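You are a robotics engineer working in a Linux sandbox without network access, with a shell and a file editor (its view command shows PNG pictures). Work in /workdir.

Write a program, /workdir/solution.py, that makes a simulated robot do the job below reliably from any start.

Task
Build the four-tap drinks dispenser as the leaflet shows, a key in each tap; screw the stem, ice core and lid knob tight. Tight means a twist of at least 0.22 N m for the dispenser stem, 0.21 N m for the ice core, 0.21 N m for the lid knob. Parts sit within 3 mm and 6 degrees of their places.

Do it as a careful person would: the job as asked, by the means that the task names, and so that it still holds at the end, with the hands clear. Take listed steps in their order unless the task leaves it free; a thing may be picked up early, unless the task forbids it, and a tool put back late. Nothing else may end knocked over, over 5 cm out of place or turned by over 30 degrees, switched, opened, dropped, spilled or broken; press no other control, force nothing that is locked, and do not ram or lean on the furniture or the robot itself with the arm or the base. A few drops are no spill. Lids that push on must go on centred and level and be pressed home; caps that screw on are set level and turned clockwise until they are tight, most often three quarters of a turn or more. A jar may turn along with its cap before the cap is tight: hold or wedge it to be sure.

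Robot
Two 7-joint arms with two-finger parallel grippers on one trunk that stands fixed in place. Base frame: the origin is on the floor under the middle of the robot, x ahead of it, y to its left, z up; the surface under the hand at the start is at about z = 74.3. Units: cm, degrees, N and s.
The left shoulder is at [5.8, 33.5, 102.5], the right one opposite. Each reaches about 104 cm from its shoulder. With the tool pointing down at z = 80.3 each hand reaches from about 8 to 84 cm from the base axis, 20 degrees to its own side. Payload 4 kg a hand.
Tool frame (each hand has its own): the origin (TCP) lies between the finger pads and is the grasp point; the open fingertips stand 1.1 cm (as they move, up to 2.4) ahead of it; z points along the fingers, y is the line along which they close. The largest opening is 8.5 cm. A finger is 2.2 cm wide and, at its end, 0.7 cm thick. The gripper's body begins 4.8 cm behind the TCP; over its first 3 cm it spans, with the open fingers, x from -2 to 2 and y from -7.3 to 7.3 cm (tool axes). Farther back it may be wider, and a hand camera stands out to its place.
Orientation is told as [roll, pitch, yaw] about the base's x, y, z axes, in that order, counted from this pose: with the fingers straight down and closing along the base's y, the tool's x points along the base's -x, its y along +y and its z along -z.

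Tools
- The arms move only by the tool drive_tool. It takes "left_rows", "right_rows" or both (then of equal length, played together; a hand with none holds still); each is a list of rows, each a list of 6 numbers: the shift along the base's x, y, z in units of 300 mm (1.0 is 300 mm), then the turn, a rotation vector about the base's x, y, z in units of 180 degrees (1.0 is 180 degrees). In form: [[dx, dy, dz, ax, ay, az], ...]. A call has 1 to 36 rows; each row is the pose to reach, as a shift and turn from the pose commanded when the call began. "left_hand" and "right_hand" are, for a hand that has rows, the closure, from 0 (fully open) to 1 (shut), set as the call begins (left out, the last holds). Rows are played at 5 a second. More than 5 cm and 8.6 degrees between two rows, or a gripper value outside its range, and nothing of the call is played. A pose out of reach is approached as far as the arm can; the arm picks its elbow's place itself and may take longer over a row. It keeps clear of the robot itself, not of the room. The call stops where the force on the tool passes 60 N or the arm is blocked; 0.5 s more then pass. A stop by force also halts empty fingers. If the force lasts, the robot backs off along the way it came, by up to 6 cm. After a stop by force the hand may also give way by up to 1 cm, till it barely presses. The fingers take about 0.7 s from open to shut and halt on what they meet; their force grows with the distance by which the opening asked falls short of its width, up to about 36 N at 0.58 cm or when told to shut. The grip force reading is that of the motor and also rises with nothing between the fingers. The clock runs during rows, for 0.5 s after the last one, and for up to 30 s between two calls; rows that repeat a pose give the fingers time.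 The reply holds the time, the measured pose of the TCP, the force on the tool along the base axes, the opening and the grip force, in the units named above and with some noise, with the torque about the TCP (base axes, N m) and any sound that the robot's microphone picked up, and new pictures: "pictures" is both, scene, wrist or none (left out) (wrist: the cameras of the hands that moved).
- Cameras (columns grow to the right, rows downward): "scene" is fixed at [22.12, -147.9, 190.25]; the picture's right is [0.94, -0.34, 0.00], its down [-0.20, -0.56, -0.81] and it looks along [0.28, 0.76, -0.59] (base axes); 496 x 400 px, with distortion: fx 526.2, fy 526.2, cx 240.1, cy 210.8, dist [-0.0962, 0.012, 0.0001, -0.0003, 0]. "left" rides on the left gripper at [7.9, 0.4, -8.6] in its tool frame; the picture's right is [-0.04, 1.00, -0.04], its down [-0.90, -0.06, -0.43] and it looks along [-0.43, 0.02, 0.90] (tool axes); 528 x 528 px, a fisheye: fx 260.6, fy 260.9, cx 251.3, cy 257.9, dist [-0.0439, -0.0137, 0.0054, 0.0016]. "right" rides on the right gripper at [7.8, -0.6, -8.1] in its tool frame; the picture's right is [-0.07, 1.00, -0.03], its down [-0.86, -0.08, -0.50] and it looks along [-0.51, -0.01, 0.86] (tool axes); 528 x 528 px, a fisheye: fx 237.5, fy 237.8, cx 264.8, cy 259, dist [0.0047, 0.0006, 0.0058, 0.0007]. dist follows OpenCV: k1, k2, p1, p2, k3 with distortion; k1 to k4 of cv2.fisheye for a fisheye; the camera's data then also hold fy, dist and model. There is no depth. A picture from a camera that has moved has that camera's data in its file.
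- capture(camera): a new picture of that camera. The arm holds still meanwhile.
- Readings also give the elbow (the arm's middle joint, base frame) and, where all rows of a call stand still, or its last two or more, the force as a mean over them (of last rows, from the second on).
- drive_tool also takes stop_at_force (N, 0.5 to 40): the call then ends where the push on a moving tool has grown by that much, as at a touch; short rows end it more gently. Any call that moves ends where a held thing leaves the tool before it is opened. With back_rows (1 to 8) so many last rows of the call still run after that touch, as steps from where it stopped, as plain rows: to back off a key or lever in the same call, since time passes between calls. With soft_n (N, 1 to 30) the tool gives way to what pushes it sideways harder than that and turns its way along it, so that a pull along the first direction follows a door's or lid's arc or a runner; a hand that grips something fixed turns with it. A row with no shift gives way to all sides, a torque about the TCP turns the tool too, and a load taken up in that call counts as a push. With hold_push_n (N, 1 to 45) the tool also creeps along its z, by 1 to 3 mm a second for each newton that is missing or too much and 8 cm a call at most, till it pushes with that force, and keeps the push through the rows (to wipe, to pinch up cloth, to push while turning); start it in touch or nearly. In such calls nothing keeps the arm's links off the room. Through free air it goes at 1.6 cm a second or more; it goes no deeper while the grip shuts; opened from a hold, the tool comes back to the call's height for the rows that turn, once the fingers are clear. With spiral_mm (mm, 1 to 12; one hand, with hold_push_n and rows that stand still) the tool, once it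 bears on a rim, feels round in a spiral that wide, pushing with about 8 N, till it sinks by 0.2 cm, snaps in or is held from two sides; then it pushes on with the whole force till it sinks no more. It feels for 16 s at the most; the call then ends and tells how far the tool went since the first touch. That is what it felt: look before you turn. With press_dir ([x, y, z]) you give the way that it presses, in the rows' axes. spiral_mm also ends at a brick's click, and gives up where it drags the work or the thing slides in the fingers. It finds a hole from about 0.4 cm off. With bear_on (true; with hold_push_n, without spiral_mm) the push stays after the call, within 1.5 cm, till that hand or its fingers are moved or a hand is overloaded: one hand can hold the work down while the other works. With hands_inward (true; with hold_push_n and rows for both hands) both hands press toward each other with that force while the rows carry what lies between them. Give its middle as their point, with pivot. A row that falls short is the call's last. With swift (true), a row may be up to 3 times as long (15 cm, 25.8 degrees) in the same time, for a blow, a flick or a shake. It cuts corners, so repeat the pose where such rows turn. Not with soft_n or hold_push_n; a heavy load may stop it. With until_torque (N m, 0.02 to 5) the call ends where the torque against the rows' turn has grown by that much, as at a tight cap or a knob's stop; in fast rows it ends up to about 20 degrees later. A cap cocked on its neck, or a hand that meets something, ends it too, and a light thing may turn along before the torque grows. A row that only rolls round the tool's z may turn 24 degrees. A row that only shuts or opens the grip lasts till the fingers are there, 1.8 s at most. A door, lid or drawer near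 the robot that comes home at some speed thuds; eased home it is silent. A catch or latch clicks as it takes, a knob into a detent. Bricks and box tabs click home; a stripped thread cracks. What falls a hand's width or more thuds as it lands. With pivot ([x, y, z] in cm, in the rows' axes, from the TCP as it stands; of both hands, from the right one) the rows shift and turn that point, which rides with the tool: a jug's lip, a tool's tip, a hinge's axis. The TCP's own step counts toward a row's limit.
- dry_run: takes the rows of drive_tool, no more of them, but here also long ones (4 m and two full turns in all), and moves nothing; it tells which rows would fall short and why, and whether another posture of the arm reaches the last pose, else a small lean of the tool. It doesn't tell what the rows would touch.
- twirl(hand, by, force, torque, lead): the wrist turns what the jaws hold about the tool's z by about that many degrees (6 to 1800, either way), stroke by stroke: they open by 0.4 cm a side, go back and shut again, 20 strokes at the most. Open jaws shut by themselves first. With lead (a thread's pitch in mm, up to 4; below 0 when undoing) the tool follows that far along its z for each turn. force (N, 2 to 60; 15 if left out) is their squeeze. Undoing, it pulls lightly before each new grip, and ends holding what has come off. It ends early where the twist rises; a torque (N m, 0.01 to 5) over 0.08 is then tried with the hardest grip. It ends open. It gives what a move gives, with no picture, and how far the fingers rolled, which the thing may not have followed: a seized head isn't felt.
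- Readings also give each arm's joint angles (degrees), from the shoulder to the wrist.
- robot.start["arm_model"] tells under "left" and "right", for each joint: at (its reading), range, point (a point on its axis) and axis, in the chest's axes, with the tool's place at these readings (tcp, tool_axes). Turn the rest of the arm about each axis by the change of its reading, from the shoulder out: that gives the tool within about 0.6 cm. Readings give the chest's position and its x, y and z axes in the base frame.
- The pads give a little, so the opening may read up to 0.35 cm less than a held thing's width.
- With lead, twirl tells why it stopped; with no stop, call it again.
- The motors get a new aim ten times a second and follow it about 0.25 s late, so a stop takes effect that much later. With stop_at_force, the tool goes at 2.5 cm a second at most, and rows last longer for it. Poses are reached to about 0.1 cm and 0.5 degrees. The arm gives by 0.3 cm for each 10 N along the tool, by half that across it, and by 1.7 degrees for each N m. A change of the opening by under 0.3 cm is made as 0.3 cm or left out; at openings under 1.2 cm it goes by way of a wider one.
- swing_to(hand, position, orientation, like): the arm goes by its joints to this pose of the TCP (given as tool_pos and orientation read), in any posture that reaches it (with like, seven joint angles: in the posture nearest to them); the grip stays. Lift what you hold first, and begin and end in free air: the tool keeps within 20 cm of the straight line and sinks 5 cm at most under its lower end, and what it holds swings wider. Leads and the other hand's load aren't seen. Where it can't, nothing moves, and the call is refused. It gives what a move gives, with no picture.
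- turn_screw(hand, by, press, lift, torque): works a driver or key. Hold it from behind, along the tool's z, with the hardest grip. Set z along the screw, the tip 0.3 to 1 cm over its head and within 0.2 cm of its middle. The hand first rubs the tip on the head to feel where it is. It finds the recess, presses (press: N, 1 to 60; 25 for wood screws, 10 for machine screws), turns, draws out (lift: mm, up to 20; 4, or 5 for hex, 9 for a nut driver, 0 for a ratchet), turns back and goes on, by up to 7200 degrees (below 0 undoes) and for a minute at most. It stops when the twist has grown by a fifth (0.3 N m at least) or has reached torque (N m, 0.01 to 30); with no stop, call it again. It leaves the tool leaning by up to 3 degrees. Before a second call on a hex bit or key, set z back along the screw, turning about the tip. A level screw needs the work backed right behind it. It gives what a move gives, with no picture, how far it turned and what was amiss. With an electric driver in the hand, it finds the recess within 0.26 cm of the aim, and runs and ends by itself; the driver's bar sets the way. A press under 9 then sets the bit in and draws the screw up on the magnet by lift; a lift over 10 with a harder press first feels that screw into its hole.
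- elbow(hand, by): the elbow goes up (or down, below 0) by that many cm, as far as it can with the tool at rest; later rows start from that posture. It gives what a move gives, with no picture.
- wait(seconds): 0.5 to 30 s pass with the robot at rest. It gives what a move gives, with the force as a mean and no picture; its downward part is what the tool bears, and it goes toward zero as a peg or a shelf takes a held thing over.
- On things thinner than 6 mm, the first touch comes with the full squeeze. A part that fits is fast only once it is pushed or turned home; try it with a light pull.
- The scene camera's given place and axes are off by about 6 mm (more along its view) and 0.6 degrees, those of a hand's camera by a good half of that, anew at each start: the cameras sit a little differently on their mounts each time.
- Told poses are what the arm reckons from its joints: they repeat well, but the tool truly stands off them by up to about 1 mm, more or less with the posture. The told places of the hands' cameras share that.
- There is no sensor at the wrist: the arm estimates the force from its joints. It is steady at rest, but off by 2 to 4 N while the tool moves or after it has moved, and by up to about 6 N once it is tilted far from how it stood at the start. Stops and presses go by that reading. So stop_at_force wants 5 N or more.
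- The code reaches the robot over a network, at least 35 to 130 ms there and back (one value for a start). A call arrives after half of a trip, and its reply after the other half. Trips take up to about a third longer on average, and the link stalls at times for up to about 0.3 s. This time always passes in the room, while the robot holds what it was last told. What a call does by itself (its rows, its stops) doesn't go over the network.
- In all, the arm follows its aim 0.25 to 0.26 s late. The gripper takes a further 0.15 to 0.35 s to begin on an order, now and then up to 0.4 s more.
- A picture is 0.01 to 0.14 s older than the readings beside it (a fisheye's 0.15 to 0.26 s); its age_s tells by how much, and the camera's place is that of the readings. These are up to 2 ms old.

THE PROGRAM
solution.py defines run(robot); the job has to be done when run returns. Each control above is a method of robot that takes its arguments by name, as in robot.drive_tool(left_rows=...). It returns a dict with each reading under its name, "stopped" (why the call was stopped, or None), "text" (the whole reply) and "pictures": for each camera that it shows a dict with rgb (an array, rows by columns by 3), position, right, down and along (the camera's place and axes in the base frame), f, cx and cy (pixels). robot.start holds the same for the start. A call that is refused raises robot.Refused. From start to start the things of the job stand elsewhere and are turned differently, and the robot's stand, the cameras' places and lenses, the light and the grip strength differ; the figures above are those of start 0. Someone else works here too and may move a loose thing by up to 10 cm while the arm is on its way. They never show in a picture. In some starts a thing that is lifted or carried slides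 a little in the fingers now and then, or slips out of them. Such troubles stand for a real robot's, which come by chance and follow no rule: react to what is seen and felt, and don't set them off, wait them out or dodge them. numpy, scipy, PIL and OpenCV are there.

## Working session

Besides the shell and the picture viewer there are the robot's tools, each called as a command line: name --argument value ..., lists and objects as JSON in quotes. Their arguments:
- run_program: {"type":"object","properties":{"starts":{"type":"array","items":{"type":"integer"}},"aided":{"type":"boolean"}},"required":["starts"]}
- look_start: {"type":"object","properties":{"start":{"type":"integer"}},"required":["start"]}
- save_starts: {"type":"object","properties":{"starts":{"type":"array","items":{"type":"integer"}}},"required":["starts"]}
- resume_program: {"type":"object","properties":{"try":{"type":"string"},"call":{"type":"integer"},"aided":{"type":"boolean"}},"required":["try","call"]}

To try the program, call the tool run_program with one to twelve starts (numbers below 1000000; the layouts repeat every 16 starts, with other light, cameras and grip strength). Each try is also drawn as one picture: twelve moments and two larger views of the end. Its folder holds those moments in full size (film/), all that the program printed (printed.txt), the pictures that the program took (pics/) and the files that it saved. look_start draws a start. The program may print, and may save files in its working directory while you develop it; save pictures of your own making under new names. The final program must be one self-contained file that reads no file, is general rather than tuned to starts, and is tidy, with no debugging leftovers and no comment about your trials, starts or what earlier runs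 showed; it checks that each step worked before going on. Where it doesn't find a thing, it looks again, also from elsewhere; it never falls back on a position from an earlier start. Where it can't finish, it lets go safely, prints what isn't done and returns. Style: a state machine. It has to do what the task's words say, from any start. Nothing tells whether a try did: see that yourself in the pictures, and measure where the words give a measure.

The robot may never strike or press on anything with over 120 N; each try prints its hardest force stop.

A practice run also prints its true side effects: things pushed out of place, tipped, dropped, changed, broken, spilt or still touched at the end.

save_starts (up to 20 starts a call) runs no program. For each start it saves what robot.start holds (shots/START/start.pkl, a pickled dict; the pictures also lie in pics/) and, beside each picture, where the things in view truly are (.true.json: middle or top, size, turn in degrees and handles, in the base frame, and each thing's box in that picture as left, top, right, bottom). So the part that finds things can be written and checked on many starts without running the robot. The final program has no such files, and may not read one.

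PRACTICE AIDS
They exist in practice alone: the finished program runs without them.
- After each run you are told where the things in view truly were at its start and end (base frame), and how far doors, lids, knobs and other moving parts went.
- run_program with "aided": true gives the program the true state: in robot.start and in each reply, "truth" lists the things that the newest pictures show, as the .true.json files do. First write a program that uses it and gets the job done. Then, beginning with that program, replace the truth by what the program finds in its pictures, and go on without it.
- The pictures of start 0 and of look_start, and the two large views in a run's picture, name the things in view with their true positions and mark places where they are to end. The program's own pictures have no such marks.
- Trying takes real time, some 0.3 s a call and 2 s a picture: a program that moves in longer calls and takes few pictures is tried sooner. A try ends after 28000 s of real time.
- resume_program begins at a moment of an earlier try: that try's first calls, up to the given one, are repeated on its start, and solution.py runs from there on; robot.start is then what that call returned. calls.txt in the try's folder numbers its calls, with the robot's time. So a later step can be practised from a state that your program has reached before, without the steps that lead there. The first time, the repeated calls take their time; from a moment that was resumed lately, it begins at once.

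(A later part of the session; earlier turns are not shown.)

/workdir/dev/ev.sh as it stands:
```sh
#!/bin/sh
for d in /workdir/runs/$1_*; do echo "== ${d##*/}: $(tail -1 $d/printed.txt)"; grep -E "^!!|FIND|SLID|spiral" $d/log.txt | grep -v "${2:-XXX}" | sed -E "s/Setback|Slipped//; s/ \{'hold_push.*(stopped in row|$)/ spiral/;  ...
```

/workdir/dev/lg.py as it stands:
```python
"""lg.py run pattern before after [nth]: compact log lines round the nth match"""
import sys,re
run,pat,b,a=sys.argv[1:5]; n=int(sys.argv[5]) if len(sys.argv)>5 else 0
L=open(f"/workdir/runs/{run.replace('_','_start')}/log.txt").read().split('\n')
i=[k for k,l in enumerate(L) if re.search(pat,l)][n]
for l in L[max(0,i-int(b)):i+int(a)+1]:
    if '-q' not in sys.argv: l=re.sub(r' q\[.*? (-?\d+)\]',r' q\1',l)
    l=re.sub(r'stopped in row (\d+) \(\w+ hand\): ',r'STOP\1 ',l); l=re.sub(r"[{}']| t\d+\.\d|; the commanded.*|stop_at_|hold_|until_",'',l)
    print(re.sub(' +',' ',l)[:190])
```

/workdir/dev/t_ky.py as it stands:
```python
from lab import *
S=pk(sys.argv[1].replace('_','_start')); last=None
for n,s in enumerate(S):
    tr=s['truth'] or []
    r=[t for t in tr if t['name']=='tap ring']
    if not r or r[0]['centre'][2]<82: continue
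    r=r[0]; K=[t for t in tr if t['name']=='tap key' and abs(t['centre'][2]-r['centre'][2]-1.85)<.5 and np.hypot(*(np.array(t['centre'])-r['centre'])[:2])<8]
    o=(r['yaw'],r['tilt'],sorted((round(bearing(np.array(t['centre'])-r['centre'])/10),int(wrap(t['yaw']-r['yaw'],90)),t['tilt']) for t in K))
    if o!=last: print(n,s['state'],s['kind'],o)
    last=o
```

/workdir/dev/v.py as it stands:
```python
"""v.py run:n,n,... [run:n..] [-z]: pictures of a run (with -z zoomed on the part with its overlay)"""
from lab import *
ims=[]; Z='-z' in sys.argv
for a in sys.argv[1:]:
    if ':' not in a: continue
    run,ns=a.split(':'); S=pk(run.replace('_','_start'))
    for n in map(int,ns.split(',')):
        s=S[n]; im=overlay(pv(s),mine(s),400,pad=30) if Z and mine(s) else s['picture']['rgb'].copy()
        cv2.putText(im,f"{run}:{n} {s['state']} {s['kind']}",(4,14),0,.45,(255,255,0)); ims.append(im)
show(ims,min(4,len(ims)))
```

run_program --starts '[0,1,2,3,4,5]' --aided true

```text
start 0: the program ran to its end; ended at 807 s after 278 calls; force stops 0; side effects: none; picture: runs/022_start0/film.png
truly, at the start (base frame, cm): dispenser foot middle [71.3, -7.8, 77.0], turned -114.0 degrees; drip pan middle [75.3, -27.5, 75.1], turned -90.0 degrees; drip grid middle [73.2, 10.8, 75.4], turned -111.0 degrees; tap ring middle [68.2, 26.7, 76.1], turned -47.0 degrees; tap key middle [55.8, -26.0, 76.5], turned -32.0 degrees; tap key middle [56.0, -30.2, 76.5], turned -13.0 degrees; tap key middle [56.1, -34.5, 76.5], turned -8.0 degrees; tap key middle [56.2, -38.8, 76.5], turned -117.0 degrees; rubber seal middle [58.3, -7.2, 75.7], turned 108.0 degrees; glass globe middle [85.3, 32.3, 78.3], turned -62.0 degrees; strainer ring middle [67.7, -49.6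, 75.1], turned -69.0 degrees; dispenser lid middle [80.6, -48.7, 76.2], turned -85.0 degrees; dispenser stem middle [55.2, 10.4, 80.1], turned -95.0 degrees; ice core middle [62.8, -38.5, 80.3], turned -95.0 degrees; lid knob middle [61.7, -29.6, 75.8], turned -93.0 degrees; key block middle [56.0, -32.4, 75.2], turned -88.0 degrees
truly, at the end (base frame, cm): dispenser foot middle [57.2, -62.0, 77.0], turned -146.0 degrees; drip pan middle [57.1, -62.1, 76.6], turned -118.0 degrees; drip grid middle [57.2, -62.0, 77.2], turned -150.0 degrees; tap ring middle [57.2, -61.9, 85.7], turned -131.0 degrees; tap key middle [52.1, -57.4, 87.6], turned -129.0 degrees; tap key middle [52.7, -67.1, 87.6], turned -43.0 degrees; tap key middle [61.7, -56.8, 87.6], turned -42.0 degrees; tap key middle [62.4, -66.4, 87.6], turned -131.0 degrees; glass globe middle [57.1, -62.0, 92.0], turned -168.0 degrees; strainer ring middle [57.2, -62.0, 89.2], turned -93.0 degrees; dispenser lid middle [57.1, -62.1, 97.4], turned -100.0 degrees; dispenser stem middle [57.2, -62.0, 84.1], turned -10.0 degrees; ice core middle [57.2, -62.0, 94.4], turned -21.0 degrees; lid knob middle [57.2, -62.0, 100.8], turned 139.0 degrees
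The dispenser is built.

start 1: the program ran to its end; ended at 683 s after 235 calls; force stops 0; side effects: none; picture: runs/022_start1/film.png
truly, at the start (base frame, cm): dispenser foot middle [67.6, -15.4, 77.2], turned -114.0 degrees; drip pan middle [80.2, 8.4, 75.1], turned -107.0 degrees; drip grid middle [77.3, -29.6, 75.5], turned -92.0 degrees; tap ring middle [63.2, 21.5, 76.2], turned -39.0 degrees; tap key middle [55.8, -26.4, 76.6], turned -33.0 degrees; tap key middle [56.5, -30.8, 76.6], turned -75.0 degrees; tap key middle [57.3, -35.2, 76.6], turned -147.0 degrees; tap key middle [58.1, -39.6, 76.6], turned 35.0 degrees; rubber seal middle [53.6, -0.9, 75.7], turned -86.0 degrees; glass globe middle [88.5, 25.6, 78.6], turned -67.0 degrees; strainer ring middle [60.9, -54.1, 75.1], turned -74.0 degrees; dispenser lid middle [77.5, -51.6, 76.3], turned -92.0 degrees; dispenser stem middle [64.3, 4.9, 80.3], turned -93.0 degrees; ice core middle [67.2, -41.3, 80.5], turned -65.0 degrees; lid knob middle [63.6, -29.5, 75.9], turned -88.0 degrees; key block middle [56.9, -33.0, 75.2], turned -80.0 degrees
truly, at the end (base frame, cm): drip pan middle [61.1, -13.0, 76.7], turned -122.0 degrees; drip grid middle [61.2, -12.9, 77.4], turned -82.0 degrees; tap ring middle [61.1, -12.9, 86.2], turned -19.0 degrees; tap key middle [67.8, -15.1, 88.2], turned 70.0 degrees; tap key middle [58.8, -19.7, 88.2], turned -19.0 degrees; tap key middle [54.4, -10.6, 88.2], turned -108.0 degrees; tap key middle [63.3, -6.2, 88.2], turned -19.0 degrees; rubber seal middle [61.1, -13.0, 88.3], turned -107.0 degrees; glass globe middle [61.1, -12.8, 92.8], turned -101.0 degrees; strainer ring middle [61.1, -12.8, 89.9], turned -28.0 degrees;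 dispenser lid middle [61.0, -12.9, 98.4], turned -62.0 degrees; dispenser stem middle [61.1, -12.9, 84.6], turned 55.0 degrees; ice core middle [61.1, -12.9, 95.3], turned 83.0 degrees; lid knob middle [61.1, -12.9, 101.9], turned 82.0 degrees
The dispenser is built.

start 2: the program ran to its end; ended at 731 s after 266 calls; force stops 0; side effects: none; picture: runs/022_start2/film.png
truly, at the start (base frame, cm): dispenser foot middle [70.6, -26.4, 76.7], turned -80.0 degrees; drip pan middle [83.8, -6.2, 74.8], turned -98.0 degrees; drip grid middle [70.2, -45.9, 75.1], turned -101.0 degrees; tap ring middle [72.3, 6.8, 75.8], turned -49.0 degrees; tap key middle [53.8, -40.1, 76.2], turned 64.0 degrees; tap key middle [53.0, -44.2, 76.2], turned 19.0 degrees; tap key middle [52.2, -48.3, 76.2], turned -17.0 degrees; tap key middle [51.4, -52.4, 76.2], turned -10.0 degrees; rubber seal middle [54.9, -15.7, 75.3], turned 103.0 degrees; glass globe middle [86.3, 10.3, 78.0], turned -87.0 degrees; strainer ring middle [57.9, -65.6, 74.8], turned -94.0 degrees; dispenser lid middle [72.0, -67.2, 75.8], turned -126.0 degrees; dispenser stem middle [68.1, -11.0, 79.7], turned -121.0 degrees; ice core middle [57.1, -48.7, 79.9], turned -76.0 degrees; lid knob middle [50.8, -32.0, 75.5], turned -114.0 degrees; seal rest middle [55.0, -15.9, 74.5], turned -84.0 degrees
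truly, at the end (base frame, cm): drip pan middle [65.1, -27.1, 76.3], turned -69.0 degrees; drip grid middle [65.1, -27.1, 76.9], turned -90.0 degrees; tap ring middle [65.0, -27.0, 85.2], turned -81.0 degrees; tap key middle [71.6, -25.9, 87.1], turned 101.0 degrees; tap key middle [66.1, -33.6, 87.1], turned 8.0 degrees; tap key middle [63.9, -20.3, 87.1], turned 8.0 degrees; tap key middle [58.4, -28.0, 87.1], turned 98.0 degrees; rubber seal middle [65.1, -27.0, 87.2], turned 82.0 degrees; glass globe middle [65.0, -27.0, 91.4], turned -106.0 degrees; strainer ring middle [65.0, -27.0, 88.7], turned -60.0 degrees; dispenser lid middle [65.0, -27.0, 96.7], turned -97.0 degrees; dispenser stem middle [65.0, -27.0, 83.7], turned -117.0 degrees; ice core middle [65.0, -27.0, 93.8], turned -88.0 degrees; lid knob middle [65.0, -27.0, 100.0], turned -76.0 degrees; key block middle [52.6, -46.3, 74.9], turned -101.0 degrees
The dispenser is built.

start 3: the program ran to its end; ended at 796 s after 300 calls; force stops 0; side effects: none; picture: runs/022_start3/film.png
truly, at the start (base frame, cm): dispenser foot middle [72.2, -22.4, 76.4], turned -59.0 degrees; drip pan middle [85.5, -1.6, 74.5], turned -67.0 degrees; drip grid middle [76.8, -42.6, 74.9], turned -104.0 degrees; tap ring middle [66.3, 19.2, 75.5], turned -74.0 degrees; tap key middle [56.3, -37.2, 75.9], turned 65.0 degrees; tap key middle [55.7, -41.3, 75.9], turned -26.0 degrees; tap key middle [55.2, -45.5, 75.9], turned 173.0 degrees; tap key middle [54.6, -49.6, 75.9], turned 24.0 degrees; rubber seal middle [60.6, -3.7, 75.0], turned 52.0 degrees; glass globe middle [91.6, 18.7, 77.7], turned -140.0 degrees; strainer ring middle [57.8, -57.5, 74.5], turned -86.0 degrees; dispenser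 lid middle [74.6, -61.4, 75.6], turned -102.0 degrees; dispenser stem middle [68.9, -4.8, 79.4], turned -139.0 degrees; ice core middle [63.9, -47.6, 79.6], turned -120.0 degrees; lid knob middle [63.2, -40.1, 75.3], turned -104.0 degrees; key block middle [55.4, -43.4, 74.6], turned -98.0 degrees
truly, at the end (base frame, cm): drip pan middle [65.1, -23.0, 76.0], turned -83.0 degrees; drip grid middle [65.0, -23.0, 76.6], turned -91.0 degrees; tap ring middle [65.0, -23.1, 84.9], turned -98.0 degrees; tap key middle [71.6, -23.9, 86.7], turned 94.0 degrees; tap key middle [65.9, -16.4, 86.7], turned 2.0 degrees; tap key middle [64.1, -29.7, 86.7], turned -165.0 degrees; tap key middle [58.4, -22.2, 86.7], turned 88.0 degrees; rubber seal middle [65.0, -23.0, 86.9], turned 27.0 degrees; glass globe middle [65.0, -23.0, 91.0], turned -177.0 degrees; strainer ring middle [65.0, -23.0, 88.3], turned -64.0 degrees; dispenser lid middle [65.0, -23.0, 96.2], turned -57.0 degrees; dispenser stem middle [65.0, -23.0, 83.4], turned -177.0 degrees; ice core middle [65.0, -23.0, 93.4], turned -147.0 degrees; lid knob middle [65.0, -23.0, 99.5], turned -167.0 degrees; key block middle [55.4, -43.4, 74.6], turned -98.0 degrees
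The dispenser is built.

start 4: the program ran to its end; ended at 973 s after 337 calls; force stops 0; side effects: none; picture: runs/022_start4/film.png
truly, at the start (base frame, cm): dispenser foot middle [74.2, -16.2, 77.3], turned -76.0 degrees; drip pan middle [87.4, 4.6, 75.3], turned -88.0 degrees; drip grid middle [66.7, 21.2, 75.7], turned -94.0 degrees; tap ring middle [74.4, -32.5, 76.4], turned -57.0 degrees; tap key middle [53.9, -22.1, 76.8], turned 174.0 degrees; tap key middle [54.4, -26.5, 76.8], turned -87.0 degrees; tap key middle [54.9, -30.9, 76.8], turned 76.0 degrees; tap key middle [55.5, -35.3, 76.8], turned -109.0 degrees; rubber seal middle [55.8, -0.1, 75.8], turned 50.0 degrees; glass globe middle [90.6, 26.2, 78.7], turned -91.0 degrees; strainer ring middle [63.1, -48.1, 75.3], turned -85.0 degrees; dispenser lid middle [77.9, -47.6, 76.4], turned -72.0 degrees; dispenser stem middle [63.7, -0.4, 80.5], turned -100.0 degrees; ice core middle [63.4, -37.9, 80.7], turned -94.0 degrees; lid knob middle [61.1, -25.4, 76.1], turned -43.0 degrees; seal rest middle [55.8, -0.1, 75.1], turned -130.0 degrees
truly, at the end (base frame, cm): dispenser foot middle [54.0, -62.1, 77.3], turned -106.0 degrees; drip pan middle [54.1, -62.1, 76.9], turned -104.0 degrees; drip grid middle [54.0, -62.1, 77.6], turned -135.0 degrees; tap ring middle [54.0, -62.0, 86.4], turned -94.0 degrees; tap key middle [53.5, -69.1, 88.3], turned 174.0 degrees; tap key middle [47.0, -61.5, 88.3], turned -92.0 degrees; tap key middle [61.0, -62.5, 88.3], turned 86.0 degrees; tap key middle [54.5, -55.0, 88.3], turned 178.0 degrees; rubber seal middle [53.9, -62.0, 88.5], turned -14.0 degrees; glass globe middle [54.0, -62.0, 92.9], turned 179.0 degrees;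 strainer ring middle [54.1, -62.0, 90.0], turned -100.0 degrees; dispenser lid middle [54.0, -62.1, 98.5], turned -83.0 degrees; dispenser stem middle [54.0, -62.1, 84.7], turned 135.0 degrees; ice core middle [54.0, -62.1, 95.4], turned 129.0 degrees; lid knob middle [54.0, -62.1, 102.0], turned 88.0 degrees
The dispenser is built.

start 5: the program ran to its end; ended at 936 s after 347 calls; force stops 0; side effects: none; picture: runs/022_start5/film.png
truly, at the start (base frame, cm): dispenser foot middle [75.6, -14.2, 76.5], turned -90.0 degrees; drip pan middle [80.4, 3.4, 74.5], turned -102.0 degrees; drip grid middle [72.1, -35.5, 74.9], turned -71.0 degrees; tap ring middle [67.3, 15.4, 75.5], turned -67.0 degrees; tap key middle [50.9, -30.7, 75.9], turned -79.0 degrees; tap key middle [50.6, -35.0, 75.9], turned -1.0 degrees; tap key middle [50.3, -39.3, 75.9], turned -157.0 degrees; tap key middle [49.9, -43.6, 75.9], turned 95.0 degrees; rubber seal middle [62.2, -16.0, 75.1], turned -69.0 degrees; glass globe middle [91.3, 17.2, 77.8], turned -89.0 degrees; strainer ring middle [49.6, -55.0, 74.5], turned -142.0 degrees; dispenser lid middle [74.7, -53.9, 75.6], turned -84.0 degrees; dispenser stem middle [58.5, 4.8, 79.5], turned -122.0 degrees; ice core middle [58.4, -41.3, 79.7], turned -91.0 degrees; lid knob middle [58.0, -22.1, 75.2], turned -94.0 degrees; key block middle [50.4, -37.1, 74.6], turned -94.0 degrees
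truly, at the end (base frame, cm): drip pan middle [58.0, -3.0, 76.0], turned -131.0 degrees; drip grid middle [58.1, -2.9, 76.7], turned -45.0 degrees; tap ring middle [58.0, -2.8, 85.2], turned -95.0 degrees; tap key middle [65.0, -3.4, 87.2], turned -92.0 degrees; tap key middle [58.6, 4.0, 87.2], turned -6.0 degrees; tap key middle [51.1, -2.2, 87.2], turned -92.0 degrees; tap key middle [57.5, -9.7, 87.2], turned 175.0 degrees; rubber seal middle [58.0, -2.9, 87.3], turned -58.0 degrees; glass globe middle [58.0, -2.8, 91.6], turned -141.0 degrees; strainer ring middle [50.0, -48.1, 75.5], turned -129.0 degrees; dispenser lid middle [74.7, -53.9, 75.6], turned -84.0 degrees; dispenser stem middle [58.0, -2.9, 83.7], turned -139.0 degrees; ice core middle [58.0, -2.9, 94.0], turned -109.0 degrees; lid knob middle [58.0, -22.1, 75.2], turned -94.0 degrees; key block middle [50.2, -36.4, 74.6], turned -95.0 degrees
Not done: strainer, lid, knob
```

```bash
cd /workdir/dev; ./ev.sh 022 'drip pan m'; python t_ky.py 022_3 | tail -7;  python t_ky.py 022_4 | tail -4; grep -h -A2 "torque grew" ../runs/022_start[0-4]/log.txt | sed -E 's/.*(c[0-9]+) t[0-9.]+ [lr] ([0-9]+) .*\[(.*)\] \[(.*)\] F.*T\[.* (.*)\] g.*/\1 \3 \4 T\5/' | tr '\n' ' ' | sed 's/--/\n/g'; cat ../runs/022_start1/printed.txt
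```

```text
== 022_start0: The dispenser is built.
!! lift drip pan: ('it slipped out of the fingers')
 FIND -> PLAN cpu 1
!! lower drip pan: ('it caught on the way down')
 FIND -> PLAN cpu 1
 hold v50 tap ring m0.45 err[-0.14 -0.05 0.29] tilt 0 SLID m0.54 d[-0.1 0. 0.1] a[-0. -0.78 0. ] err[-0.16 -0.05 0.15] tilt 0
 c102 t331.3 r 3 spiral
 hold v82 globe m0.18 err[ 0.6 -0.34 -0.03] tilt 0 SLID m0.60 d[-0.73 -0. -0.12] a[ 3.79 -1.61 -6.52] err[ 0.12 0.15 -0.28] tilt 0
 hold v84 globe m0.53 err[ 0.21 0.06 -0.38] tilt 2 SLID m0.67 d[ 0.08 0. -0.08] a[ 0.45 1.66 -0.72] err[ 0.22 0.03 -0.27] tilt 2
 hold v87 globe m0.24 err[ 0.28 0.27 -0.03] tilt 1 SLID m0.69 d[-0.45 -0. -0.21] a[-2.08 0.08 5.8 ] err[ 0.04 -0.15 0.02] tilt 1
 c190 t549.3 r 3 spiral
 c239 t690.1 r 3 spiral
== 022_start1: The dispenser is built.
 hold v29 drip grid m0.27 err[0.14 0.04 0.04] tilt 1 SLID m0.48 d[-0.06 -0. -0.16] a[ 0. -4.5 -0. ] err[0.07 0. 0.19] tilt 1
 hold v34 stem m0.58 err[ 0.01 -0.05 -0.01] tilt 0 SLID m0.67 d[-0.01 -0. 0.13] a[ 0. -0.72 -0. ] err[ 0.01 -0.05 -0.14] tilt 0
 hold v39 tap ring m0.42 err[-0.05 0.06 0.52] tilt 0 SLID m0.62 d[-0.18 0. 0.48] a[-0. -0.44 0. ] err[-0.05 0.07 0. ] tilt 0
 hold v71 globe m0.21 err[ 0.63 -0.1 -0.15] tilt 1 SLID m0.58 d[-0.56 -0.01 -0.35] a[ 4.14 0.46 -7.06] err[-0. 0.08 -0.13] tilt 1
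 hold v79 ice core m0.52 err[ 0.06 0.03 -0.01] tilt 0 SLID m0.64 d[-0. 0. -0.14] a[-0. -0.11 0. ] err[0.06 0.03 0.14] tilt 0
== 022_start2: The dispenser is built.
!! lower seal: ('it caught on the way down')
 hold v71 seal m0.29 err[-0.12 -0.12 0.07] tilt 24 SLID m0.44 d[ 0.15 -0. 0.11] a[ 0. 14.28 0. ] err[-0.01 0. -0.01] tilt 24
!! lower seal: ('it caught on the way down')
 hold v72 seal m0.21 err[-0.04 -0.05 -0.04] tilt 16 SLID m0.40 d[ 0.09 0. -0.25] a[ 0. 8.82 -0. ] err[0.04 0.02 0.21] tilt 16
 hold v75 globe m0.18 err[ 0.74 -0.52 -0.07] tilt 1 SLID m0.58 d[-0.73 -0.01 -0.3 ] a[ 5.23 -1.73 -6.74] err[ 0.21 0.03 -0.29] tilt 1
 hold v83 ice core m0.45 err[ 0.05 -0.07 0.02] tilt 1 SLID m0.58 d[-0. 0. -0.2] a[ 0. -0.17 0. ] err[ 0.04 -0.07 0.22] tilt 1
== 022_start3: The dispenser is built.
 c54 t172.0 r 3 spiral
 hold v40 tap ring m0.43 err[-0.01 0.04 0.43] tilt 0 SLID m0.54 d[-0.18 -0. 0.33] a[ 0. 0.43 -0. ] err[-0.01 0.05 0.05] tilt 0
 hold v72 globe m0.20 err[ 0.82 -0.31 -0.12] tilt 1 SLID m0.65 d[-0.71 -0. -0.32] a[ 5.42 -1.44 -6.89] err[ 0.17 0.07 -0.31] tilt 1
 hold v80 ice core m0.42 err[ 0.01 0.01 -0.08] tilt 0 SLID m0.50 d[-0.01 0. -0.22] a[ 0. -0.3 -0. ] err[0.01 0.01 0.15] tilt 0
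!! aim lid: ('it slipped out of the fingers')
 FIND -> PLAN cpu 1
== 022_start4: The dispenser is built.
 hold v16 foot m0.56 err[ 0. -0.03 -0.14] tilt 0 SLID m0.65 d[ 0.19 -0. -0.19] a[-0. 0.51 -0. ] err[ 0. -0.03 0.13] tilt 0
!! lower drip pan: ('it caught on the way down')
!! lower drip pan: ('it caught on the way down')
!! lower drip pan: ('it caught on the way down')
!! lower drip pan: ('it caught on the way down')
!! lower drip pan: ('it caught on the way down')
!! lower drip pan: ('it caught on the way down')
!! lower drip pan: ('it caught on the way down')
 c90 t282.9 r 3 spiral
 hold v84 globe m0.12 err[ 0.88 -0.45 -0.17] tilt 1 SLID m0.41 d[-0.71 -0.01 -0.42] a[ 5.06 -2.57 -6.49] err[ 0.17 -0.03 -0.28] tilt 1
 hold v89 globe m0.18 err[ 0.51 0.61 -0.17] tilt 1 SLID m0.63 d[-0.55 0. -0.45] a[-3.88 -0.9 6.84] err[ 0.16 0.01 -0.06] tilt 1
 hold v91 globe m0.36 err[ 0.1 -0.1 -0.06] tilt 1 SLID m0.44 d[-0.11 -0.01 -0.02] a[-1.06 1.38 1.78] err[-0. -0.11 -0.1 ] tilt 1
 c282 t800.3 r 3 spiral
!! lower lid: ('it caught on the way down')
 c287 t830.2 r 3 spiral
!! lower lid: ('it caught on the way down')
 hold v109 lid m0.47 err[-0.12 0.07 -0.11] tilt 3 SLID m0.58 d[ 0.15 0. -0.11] a[-0. 3.06 -0. ] err[-0.02 0.05 0.05] tilt 3
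 c292 t845.0 r 3 spiral
!! lower lid: ('it caught on the way down')
 c297 t864.1 r 3 spiral
== 022_start5: Not done: strainer, lid, knob
 hold v18 stem m0.58 err[ 0.09 0. -0.02] tilt 1 SLID m0.69 d[-0.02 -0. -0.04] a[-0. -1.7 -0. ] err[ 0.08 -0. 0.01] tilt 1
!! lower seal: ('it caught on the way down')
 hold v79 globe m0.18 err[ 0.79 -0.38 -0.15] tilt 1 SLID m0.60 d[-0.48 -0. -0.66] a[ 5.18 -1.98 -6.65] err[0.11 0.01 0.08] tilt 1
 hold v80 globe m0.55 err[0.14 0.04 0.06] tilt 1 SLID m0.69 d[-0.04 0.03 -0.28] a[ 2.28 1.98 -2.93] err[-0.06 0.12 0.26] tilt 1
 hold v81 globe m0.44 err[0.07 0.15 0.35] tilt 1 SLID m0.53 d[-0.14 0.04 -0.03] a[ 2.06 3.05 -2.62] err[0.02 0.27 0.29] tilt 1
 hold v87 ice core m0.52 err[ 0.14 0. -0. ] tilt 0 SLID m0.61 d[ 0.03 -0. -0.06] a[ 0. 1.72 -0. ] err[0.16 0.02 0.06] tilt 0
 c192 t538.8 r 3 spiral
!! aim strainer: ('it slipped out of the fingers')
 FIND -> PLAN cpu 1
!! grasp strainer: ("the right arm was stopped:  the force on the tool changed by as much as was asked; the commanded pose now lies on the row's line,
 FIND -> PLAN cpu 1
!! grasp strainer: ("the right arm was stopped:  the force on the tool changed by as much as was asked; the commanded pose now lies on the row's line,
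 FIND -> PLAN cpu 1
!! grasp strainer: ("the right arm was stopped:  the force on the tool changed by as much as was asked; the commanded pose now lies on the row's line,
 FIND -> PLAN cpu 1
!! grasp strainer: ("the right arm was stopped:  the force on the tool changed by as much as was asked; the commanded pose now lies on the row's line,
 FIND -> PLAN cpu 1
!! grasp strainer: ("the right arm was stopped:  the force on the tool changed by as much as was asked; the commanded pose now lies on the row's line,
 FIND -> PLAN cpu 1
!! grasp strainer: ("the right arm was stopped:  the force on the tool changed by as much as was asked; the commanded pose now lies on the row's line,
 FIND -> PLAN cpu 1
!! grasp strainer: ("the right arm was stopped:  the force on the tool changed by as much as was asked; the commanded pose now lies on the row's line,
 FIND -> PLAN cpu 1
!! grasp strainer: ("the right arm was stopped:  the force on the tool changed by as much as was asked; the commanded pose now lies on the row's line,
 FIND -> PLAN cpu 1
!! grasp strainer: ("the right arm was stopped:  the force on the tool changed by as much as was asked; the commanded pose now lies on the row's line,
 FIND -> PLAN cpu 1
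!! grasp strainer: ("the right arm was stopped:  the force on the tool changed by as much as was asked; the commanded pose now lies on the row's line,
 FIND -> PLAN cpu 1
!! grasp strainer: ("the right arm was stopped:  the force on the tool changed by as much as was asked; the commanded pose now lies on the row's line,
 FIND -> PLAN cpu 1
!! grasp strainer: ("the right arm was stopped:  the force on the tool changed by as much as was asked; the commanded pose now lies on the row's line,
 FIND -> PLAN cpu 1
!! grasp strainer: ("the right arm was stopped:  the force on the tool changed by as much as was asked; the commanded pose now lies on the row's line,
40 aim tap ring (-90.0, 0, [])
47 check key (-90.0, 0, [(0, -1, 0)])
53 check key (-89.0, 0, [(0, 0, 0), (9, -1, 0)])
59 check key (-88.0, 0, [(-18, -1, 0), (0, 0, 0), (9, -2, 0)])
65 check key (-87.0, 0, [(-18, -1, 0), (-9, 0, 0), (0, -1, 0), (9, -1, 0)])
81 check ice core (-98.0, 0, [(-10, 23, 0), (-1, 12, 0), (8, 10, 0), (17, 7, 0)])
102 check knob (-98.0, 0, [(-10, 23, 0), (-1, 12, 0), (8, 10, 0), (17, 6, 0)])
98 check ice core (-95.0, 0, [(-9, -2, 0), (0, 1, 0), (9, 2, 0), (18, 2, 0)])
108 aim lid (-94.0, 0, [(-9, -2, 0), (0, 0, 0), (9, 2, 0), (18, 1, 0)])
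109 aim lid (-94.0, 0, [(-9, -2, 0), (0, 1, 0), (9, 2, 0), (18, 2, 0)])
116 check knob (-94.0, 0, [(-9, -2, 0), (0, 0, 0), (9, 2, 0), (18, 2, 0)])
c83 57.13 -61.94 86.38 0.0 0.0 93.0 T-0.05 c84 57.13 -61.94 86.38 0.0 0.0 81.8 T0.16 c85 57.13 -61.94 86.38 0.0 0.0 81.3 T-0.2 
 c203 57.16 -61.98 97.27 -0.1 -0.1 161.2 T0.12 c204 57.16 -61.98 97.27 -0.1 -0.1 149.5 T0.02 c205 57.16 -61.98 97.27 -0.1 -0.1 149.5 T0.0 
 c216 57.12 -61.95 97.16 -0.1 0.0 178.6 T-0.16 c217 57.12 -61.95 97.15 0.0 0.0 167.6 T0.42 c218 57.12 -61.95 97.16 0.0 0.0 167.0 T-0.05 
 c274 57.15 -61.93 102.54 -0.1 0.0 90.6 T-0.39 c275 57.16 -61.93 102.54 -0.1 0.0 79.8 T0.15 c276 57.16 -61.93 102.55 -0.1 0.0 79.1 T-0.25 
 c72 61.18 -12.97 86.9 -0.3 0.1 128.7 T-0.35 c73 61.16 -12.96 86.89 -0.3 0.0 118.3 T0.29 c74 61.16 -12.96 86.9 -0.3 0.0 117.5 T-0.11 
 c180 61.14 -12.87 97.96 0.0 0.1 84.4 T-0.18 c181 61.14 -12.87 97.96 0.0 0.0 73.7 T0.27 c182 61.14 -12.88 97.97 0.0 0.0 72.9 T-0.12 
 c231 61.16 -12.94 103.78 -0.1 0.4 121.9 T-0.18 c232 61.15 -12.94 103.78 -0.1 0.4 111.0 T0.19 c233 61.15 -12.94 103.78 -0.1 0.4 110.2 T-0.13 
 c76 65.04 -26.97 86.23 0.0 -0.1 -105.8 T-0.39 c77 65.05 -26.91 86.25 0.0 -0.1 -116.1 T0.48 c78 65.04 -26.96 86.22 0.0 -0.1 -117.1 T-0.04 
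 c198 65.03 -27.01 96.32 0.1 -0.1 -162.0 T-0.21 c199 65.03 -27.01 96.3 0.1 0.0 -172.6 T0.41 c200 65.03 -27.01 96.31 0.1 0.0 -173.7 T-0.08 
 c255 65.02 -27.01 101.91 0.2 0.3 -131.3 T-0.2 c256 65.02 -27.01 101.91 0.2 0.3 -142.4 T0.21 c257 65.02 -27.01 101.91 0.2 0.3 -142.9 T-0.05 
 c262 64.98 -27.03 101.95 0.0 0.0 -5.4 T-0.31 c263 64.98 -27.03 101.94 0.0 0.0 -16.2 T0.37 c264 64.98 -27.03 101.95 0.0 0.0 -17.3 T-0.07 
 c67 64.99 -22.98 85.76 0.1 -0.1 -44.9 T0.28 c68 64.99 -22.97 85.75 0.1 -0.1 -56.8 T0.16 c69 64.99 -22.97 85.75 0.1 -0.1 -56.8 T0.14 
 c86 65.03 -22.99 85.57 -0.2 -0.2 -106.4 T-0.14 c87 65.03 -22.99 85.57 -0.2 -0.2 -116.9 T0.66 c88 65.03 -22.99 85.58 -0.2 -0.2 -117.9 T0.1 
 c181 64.99 -22.96 96.4 0.1 -0.2 -36.7 T0.23 c182 65.0 -22.95 96.4 0.1 -0.2 -48.6 T0.04 c183 65.0 -22.95 96.4 0.1 -0.2 -48.6 T0.03 
 c188 65.02 -22.97 96.33 0.0 0.0 -131.2 T0.05 c189 65.01 -22.98 96.3 0.0 0.0 -142.9 T0.37 c190 65.01 -22.98 96.3 0.0 0.0 -142.9 T0.36 
 c207 65.04 -22.97 96.09 0.0 0.1 134.4 T0.17 c208 65.03 -22.98 96.08 0.0 0.1 122.7 T0.13 c209 65.03 -22.97 96.09 0.0 0.1 122.7 T0.13 
 c214 64.97 -22.93 96.06 0.0 -0.2 -37.0 T0.16 c215 64.97 -22.92 96.05 -0.1 -0.2 -48.2 T0.35 c216 64.97 -22.92 96.06 -0.1 -0.3 -48.7 T0.1 
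 c221 65.05 -22.94 96.13 -0.2 0.0 7.7 T-0.18 c222 65.08 -22.98 96.12 -0.3 0.0 -3.5 T0.55 c223 65.04 -22.89 96.12 -0.3 0.0 -3.5 T0.07 
 c289 65.05 -22.95 101.34 -0.2 0.2 -130.0 T0.25 c290 65.06 -22.96 101.34 -0.2 0.2 -142.0 T0.19 c291 65.05 -22.96 101.34 -0.2 0.2 -142.0 T0.17 
 c296 65.0 -22.99 101.37 0.0 -0.2 -76.7 T-0.2 c297 65.0 -22.99 101.37 0.0 -0.2 -87.7 T0.5 c298 65.0 -22.99 101.37 0.0 -0.2 -88.3 T0.12 
 c115 53.99 -62.01 86.87 0.0 0.1 -149.7 T0.07 c116 53.99 -62.01 86.86 0.0 0.1 -162.0 T0.05 c117 53.99 -62.01 86.86 0.0 0.1 -162.0 T0.02 
 c122 53.95 -62.09 86.83 0.0 -0.1 -100.3 T-0.53 c123 54.02 -61.94 86.85 -0.1 -0.2 -110.8 T0.13 c124 53.97 -62.05 86.82 -0.2 -0.2 -111.3 T0.0 
 c129 54.13 -62.08 86.8 0.0 -0.2 -25.6 T-0.58 c130 54.1 -62.08 86.8 -0.1 -0.2 -35.7 T0.61 c131 54.1 -62.09 86.8 -0.1 -0.2 -36.7 T-0.05 
 c240 54.0 -62.06 98.12 0.0 0.1 -111.6 T-0.01 c241 53.99 -62.06 98.12 0.0 0.1 -123.4 T-0.15 c242 53.98 -62.03 98.02 0.0 0.1 -123.4 T-0.08 
 c259 53.96 -62.02 97.72 -0.3 0.3 140.9 T-0.41 c260 53.94 -61.98 97.72 -0.1 0.4 130.8 T0.34 c261 53.94 -61.98 97.73 -0.1 0.4 129.7 T0.0 
 c326 54.01 -61.99 103.78 0.1 0.0 -149.3 T-0.03 c327 54.02 -62.0 103.77 0.1 0.0 -161.2 T0.12 c328 54.02 -62.0 103.77 0.1 0.0 -161.2 T0.09 
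 c333 54.04 -62.0 103.75 -0.2 0.1 -139.3 T-0.26 c334 54.04 -62.01 103.75 -0.2 0.1 -150.0 T0.43 c335 54.04 -62.01 103.75 -0.2 0.1 -150.8 T-0.1 The dispenser is built.
```

View /workdir/runs/022_start1/film.png

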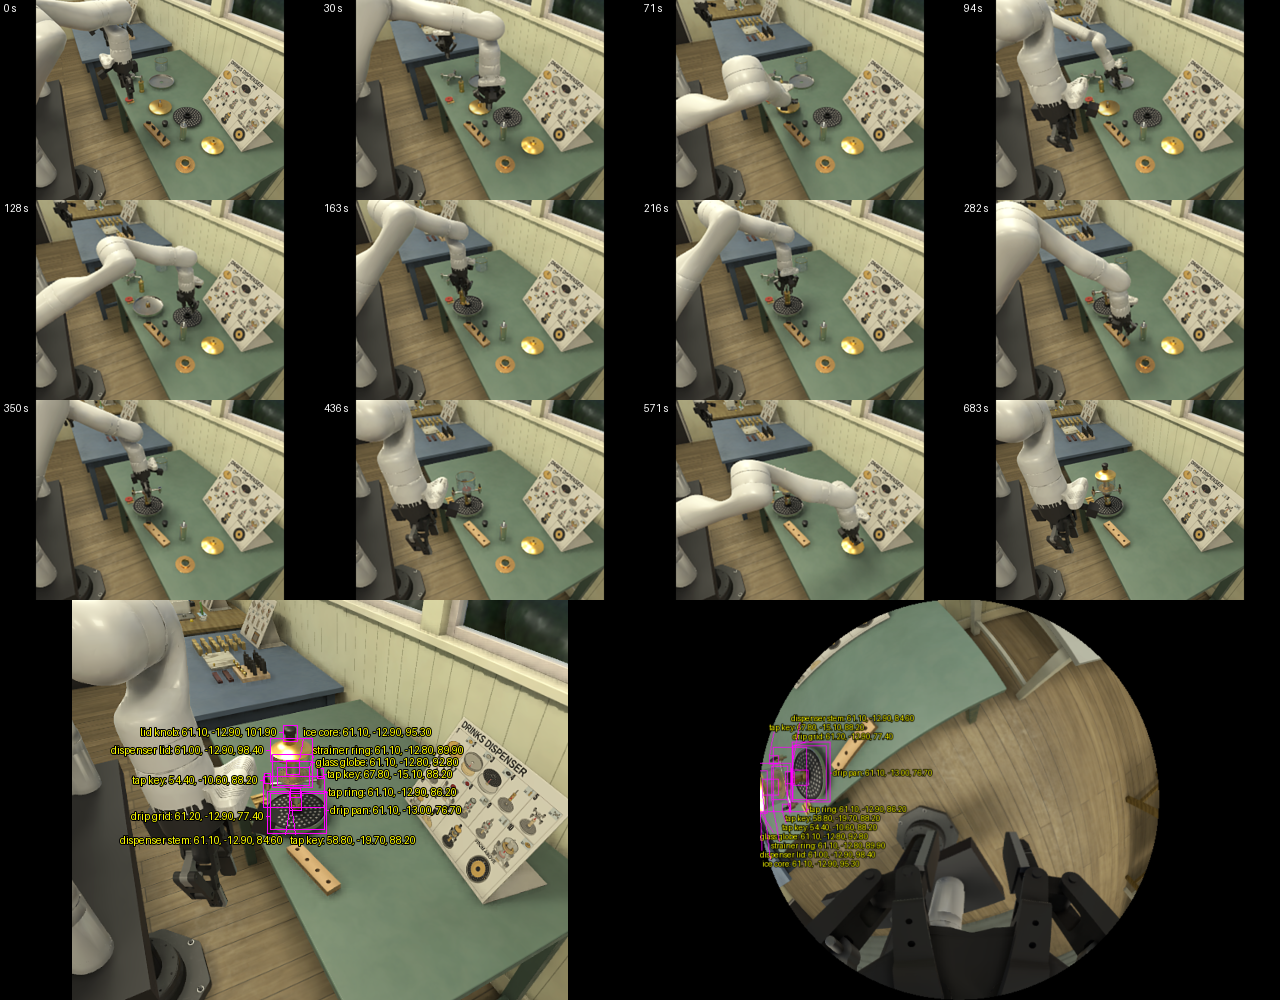

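```bash
cd /workdir/dev; python lg.py 022_4 '!! lower drip' 12 9; echo; python lg.py 022_0 '!! lower drip' 6 0;  echo; python lg.py 022_2 '!! lower seal' 12 0; echo;  python lg.py 022_5 '!! lower seal' 7 0; echo; python lg.py 022_4 '!! lower lid' 7 0;python lg.py 022_4 'c297' 6 3; python v.py 022_2:68,69,70,71 022_5:72,73,74,75 -z
```

```text
 fit v[20] drip pan m0.77 d[-0.03 -0.05 0. ] err[ 0.02 -0.12 -0.09] tilt 0
 c23 r 4 [80.43 9.38 81.39] [0.0 37.9 -135.2] F[0.0 -1.8 0.4] T[0.09 -0.02 0.04] g2.29/0.0 q20 
 c24 r 3 force: 12 [80.37 9.44 77.4] [0.0 38.0 -135.2] F[-0.9 -1.9 2.2] T[-0.1 -0.03 -0.06] g2.29/0.1 q20 
 c25 r 6 [80.37 9.43 77.42] [-0.3 38.0 -134.8] F[-0.9 -2.3 1.0] T[0.36 0.03 -0.02] g0.48/32.6 q21 
 hold v21 drip pan m0.28 err[ 0.59 0.6 -0.09] tilt 0 SLID m0.84 d[-0.66 -0. -0.67] a[-4.5 0.09 4.49] err[-0.06 -0.06 0.02] tilt 0
 c26 r 4 [80.39 9.35 80.81] [0.0 38.0 -134.7] F[0.0 -3.0 -2.0] T[0.46 -0.05 -0.1] g0.48/32.3 q20 
 hold v22 drip pan m0.82 err[-0.04 -0.05 0.05] tilt 0
 c27 r 32 [37.22 -63.79 84.06] [-1.1 38.0 -143.9] F[-0.5 -1.7 -0.5] T[0.29 0.34 -0.12] g0.48/32.3 q100 
 hold v23 drip pan m0.61 err[-0.03 -0.05 0.17] tilt 2 SLID m0.81 d[-0.11 -0.02 0.12] a[0.84 0.04 0.73] err[-0.05 -0.04 0.01] tilt 2
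 fit v[23] foot m0.60 d[ 0.11 -0. -0. ] err[ 0.13 -0.07 -0.07] tilt 0
 c28 r 8 [48.71 -55.57 84.04] [0.0 38.2 -143.2] F[0.1 -2.0 0.0] T[0.3 0.23 0.2] g0.48/32.7 q89 
 c29 r 28 force: 6 [48.65 -55.54 80.56] [0.0 38.2 -143.1] F[-1.6 -1.4 -0.8] T[0.29 -0.07 0.09] g0.44/32.3 q90 STOP20 the force on the tool changed by as much as was asked
!! lower drip pan: Setback(it caught on the way down)
PRINT drip pan, lower: it caught on the way down
 c30 r 3 [48.59 -55.65 83.96] [0.6 38.0 -143.3] F[-1.7 -1.5 -1.1] T[0.39 -0.14 -0.35] g0.44/32.1 q89 
 RECOVER -> AIM cpu 0
 c31 r 11 [37.54 -64.01 84.07] [0.2 37.8 -143.1] F[-0.3 -2.6 -1.0] T[0.28 0.03 0.01] g0.44/32.3 q99 
 hold v24 drip pan m0.22 err[0.09 0. 0.26] tilt 4 SLID m0.81 d[-0.31 -0.05 0.1 ] a[ 1.05 -2.6 2. ] err[-0.09 -0.07 -0.01] tilt 4
 fit v[24] foot m0.62 d[ 0.01 0.03 -0. ] err[ 0.14 -0.04 -0.07] tilt 0
 c32 r 8 [48.64 -55.5 83.92] [2.7 40.1 -141.0] F[-0.3 -1.6 -1.3] T[0.26 -0.02 0.14] g0.44/32.7 q91 
 c33 r 28 force: 6 [48.54 -55.43 80.36] [3.0 40.5 -140.4] F[-2.1 -1.0 1.1] T[0.28 0.02 0.18] g0.44/31.9 q93 STOP21 the force on the tool changed by as much as was asked
!! lower drip pan: Setback(it caught on the way down)

 hold v26 drip pan m0.74 err[-0.09 -0.09 0.14] tilt 1 SLID m0.87 d[-0.02 -0.01 0.18] a[1.27 0.69 0.16] err[-0.08 -0.07 -0.03] tilt 1
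 c36 r 21 [47.29 -50.73 83.71] [0.7 8.6 164.0] F[0.1 -1.6 -1.3] T[0.42 -0.01 -0.18] g0.27/30.8 q-11 
 hold v27 drip pan m0.84 err[-0.1 -0.04 0.09] tilt 1
 fit v[27] foot m0.71 d[ 0.03 -0.08 0. ] err[ 0. -0.14 0.03] tilt 0
 c37 r 8 [58.75 -54.13 83.71] [0.7 8.6 164.0] F[-0.9 -0.8 -2.8] T[0.31 0.01 0.21] g0.27/30.5 q-8 
 c38 r 28 force: 6 [58.79 -54.11 80.36] [0.7 8.6 163.9] F[-1.6 2.2 -2.2] T[0.14 0.04 -0.12] g0.27/31.4 q-9 STOP19 the force on the tool changed by as much as was asked
!! lower drip pan: Setback(it caught on the way down)

 c135 r 14 [54.8 -15.85 81.44] [-0.1 9.7 -120.1] F[-1.9 -0.3 2.1] T[0.09 -0.26 -0.01] g6.54/0.0 q3 
 fit v[67] seal m0.81 d[ 0.07 -0.09 -0. ] err[ 0.07 -0.13 0.08] tilt 0
 c136 r 4 [54.96 -16.01 81.46] [0.1 10.1 -120.1] F[-1.5 0.7 0.8] T[-0.05 -0.21 -0.04] g6.23/0.1 q3 
 c137 r 3 force: 12 [54.85 -15.94 77.49] [0.1 10.1 -120.1] F[-0.9 -1.3 1.1] T[0.24 -0.07 0.02] g6.23/0.0 q0 
 c138 r 6 [54.84 -15.94 77.5] [0.1 10.1 -120.1] F[-0.9 -1.3 1.2] T[0.25 -0.06 0.02] g4.37/4.0 q0 
 c139 r 4 [54.92 -16.0 81.02] [0.1 10.1 -120.1] F[0.0 2.5 -1.8] T[-0.26 -0.05 -0.25] g4.37/4.0 q2 
 hold v69 seal m0.66 err[ 0.03 -0.09 0. ] tilt 0
 c140 r 14 [61.9 -29.98 92.92] [0.2 10.0 -135.1] F[-1.0 1.5 1.5] T[-0.25 0.01 -0.05] g4.37/4.0 q14 
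 hold v70 seal m0.63 err[-0.07 -0.11 0. ] tilt 0
 fit v[70] stem m0.42 d[-0.05 -0.21 -0. ] err[-0.11 -0.31 0.03] tilt 0
 c141 r 5 [64.74 -27.39 92.77] [0.2 10.0 -135.1] F[-2.1 0.8 0.3] T[-0.04 -0.24 -0.02] g4.37/4.4 q14 
 c142 r 20 force: 6 [64.8 -27.25 91.17] [0.1 10.1 -135.0] F[-0.4 3.2 1.4] T[0.0 -0.21 -0.04] g4.33/3.3 q13 STOP11 the force on the tool changed by as much as was asked
!! lower seal: Setback(it caught on the way down)

 c161 r 4 [62.16 -16.25 80.63] [0.0 10.2 -134.7] F[-0.6 1.2 0.0] T[-0.25 -0.14 -0.19] g4.61/9.2 q4 
 hold v74 seal m0.78 err[-0. -0.14 -0.09] tilt 0
 c162 r 13 [55.94 -6.54 93.0] [-0.1 10.2 -120.1] F[0.7 0.1 1.2] T[-0.01 0.21 0.03] g4.61/9.5 q10 
 hold v75 seal m0.78 err[ 0.04 -0.2 -0.12] tilt 0
 fit v[75] stem m0.55 d[ 0.12 -0.14 0. ] err[ 0.14 -0.16 -0.08] tilt 0
 c163 r 5 [58.0 -3.22 92.87] [0.3 10.2 -119.5] F[-1.2 0.9 1.2] T[-0.17 -0.15 0.18] g4.61/9.4 q10 
 c164 r 21 force: 6 [58.09 -3.15 91.71] [0.3 10.2 -119.5] F[-0.2 2.2 2.4] T[-0.33 0.06 0.3] g4.61/9.3 q10 STOP8 the force on the tool changed by as much as was asked
!! lower seal: Setback(it caught on the way down)

 hold v106 lid m0.74 err[-0.04 0.03 -0.08] tilt 0
 c279 r 15 [45.76 -59.71 108.03] [0.3 20.2 165.3] F[-0.4 -0.3 2.3] T[-0.01 0.08 0.05] g2.55/34.4 q-3 
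 hold v107 lid m0.59 err[-0.04 0.06 -0.12] tilt 0
 fit v[107] ice core m0.59 d[ 0.05 -0.13 0. ] err[-0.1 -0.05 -0.08] tilt 0
 c280 r 7 [53.47 -61.98 107.82] [0.3 20.2 165.3] F[-1.1 -1.9 -1.3] T[0.23 -0.3 0.24] g2.55/34.8 q-7 
 c281 r 33 force: 6 [53.51 -61.87 102.34] [0.3 20.1 165.3] F[0.3 -1.5 0.9] T[0.19 0.01 0.13] g2.55/34.7 q-10 STOP30 the force on the tool changed by as much as was asked
 c282 r 3 push_n: 8 spiral_mm: 3 press_dir: [0 0 -1] [53.55 -61.87 102.2] [0.7 20.3 166.1] F[-1.7 2.9 7.2] T[0.18 -0.18 0.1] g2.55/35.1 q-8 the right tool went since the first touch: [-0.01 
!! lower lid: Setback(it caught on the way down)
 RECOVER -> AIM cpu 0
 c294 r 9 [45.88 -60.0 107.85] [0.4 17.2 165.3] F[1.1 -1.9 0.2] T[0.31 0.02 0.15] g2.55/34.5 q3 
 hold v110 lid m0.61 err[-0.1 -0.01 0.03] tilt 1
 fit v[110] ice core m0.53 d[ 0.07 0.03 -0. ] err[ 0.04 0.03 -0.08] tilt 0
 c295 r 7 [53.62 -61.9 107.73] [0.4 17.0 165.3] F[-0.2 -2.1 0.7] T[0.26 -0.2 0.2] g2.55/34.9 q-3 
 c296 r 34 force: 6 [53.56 -61.93 102.37] [0.7 16.9 165.4] F[0.2 -1.6 2.1] T[0.08 0.03 0.24] g2.55/35.1 q-5 STOP31 the force on the tool changed by as much as was asked
 c297 r 3 push_n: 8 spiral_mm: 3 press_dir: [0 0 -1] [53.7 -61.98 101.81] [0.1 16.7 165.2] F[0.4 -1.0 1.0] T[0.06 0.03 0.17] g2.55/34.3 q-4 STOP3 it sank and bears again or is held from two 
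 c298 r 4 [53.7 -61.98 101.81] [0.1 16.7 165.2] F[0.5 -1.1 -0.5] T[0.07 0.05 0.19] g3.92/0.0 q-4 
 c299 r 4 [53.65 -61.99 105.84] [0.1 16.7 165.2] F[-0.7 -1.7 -0.2] T[0.15 -0.23 -0.06] g3.92/0.1 q-2 
 fit v[111] lid m0.70 d[-0.07 -0.03 0. ] err[-0.03 -0. -0.18] tilt 0
```

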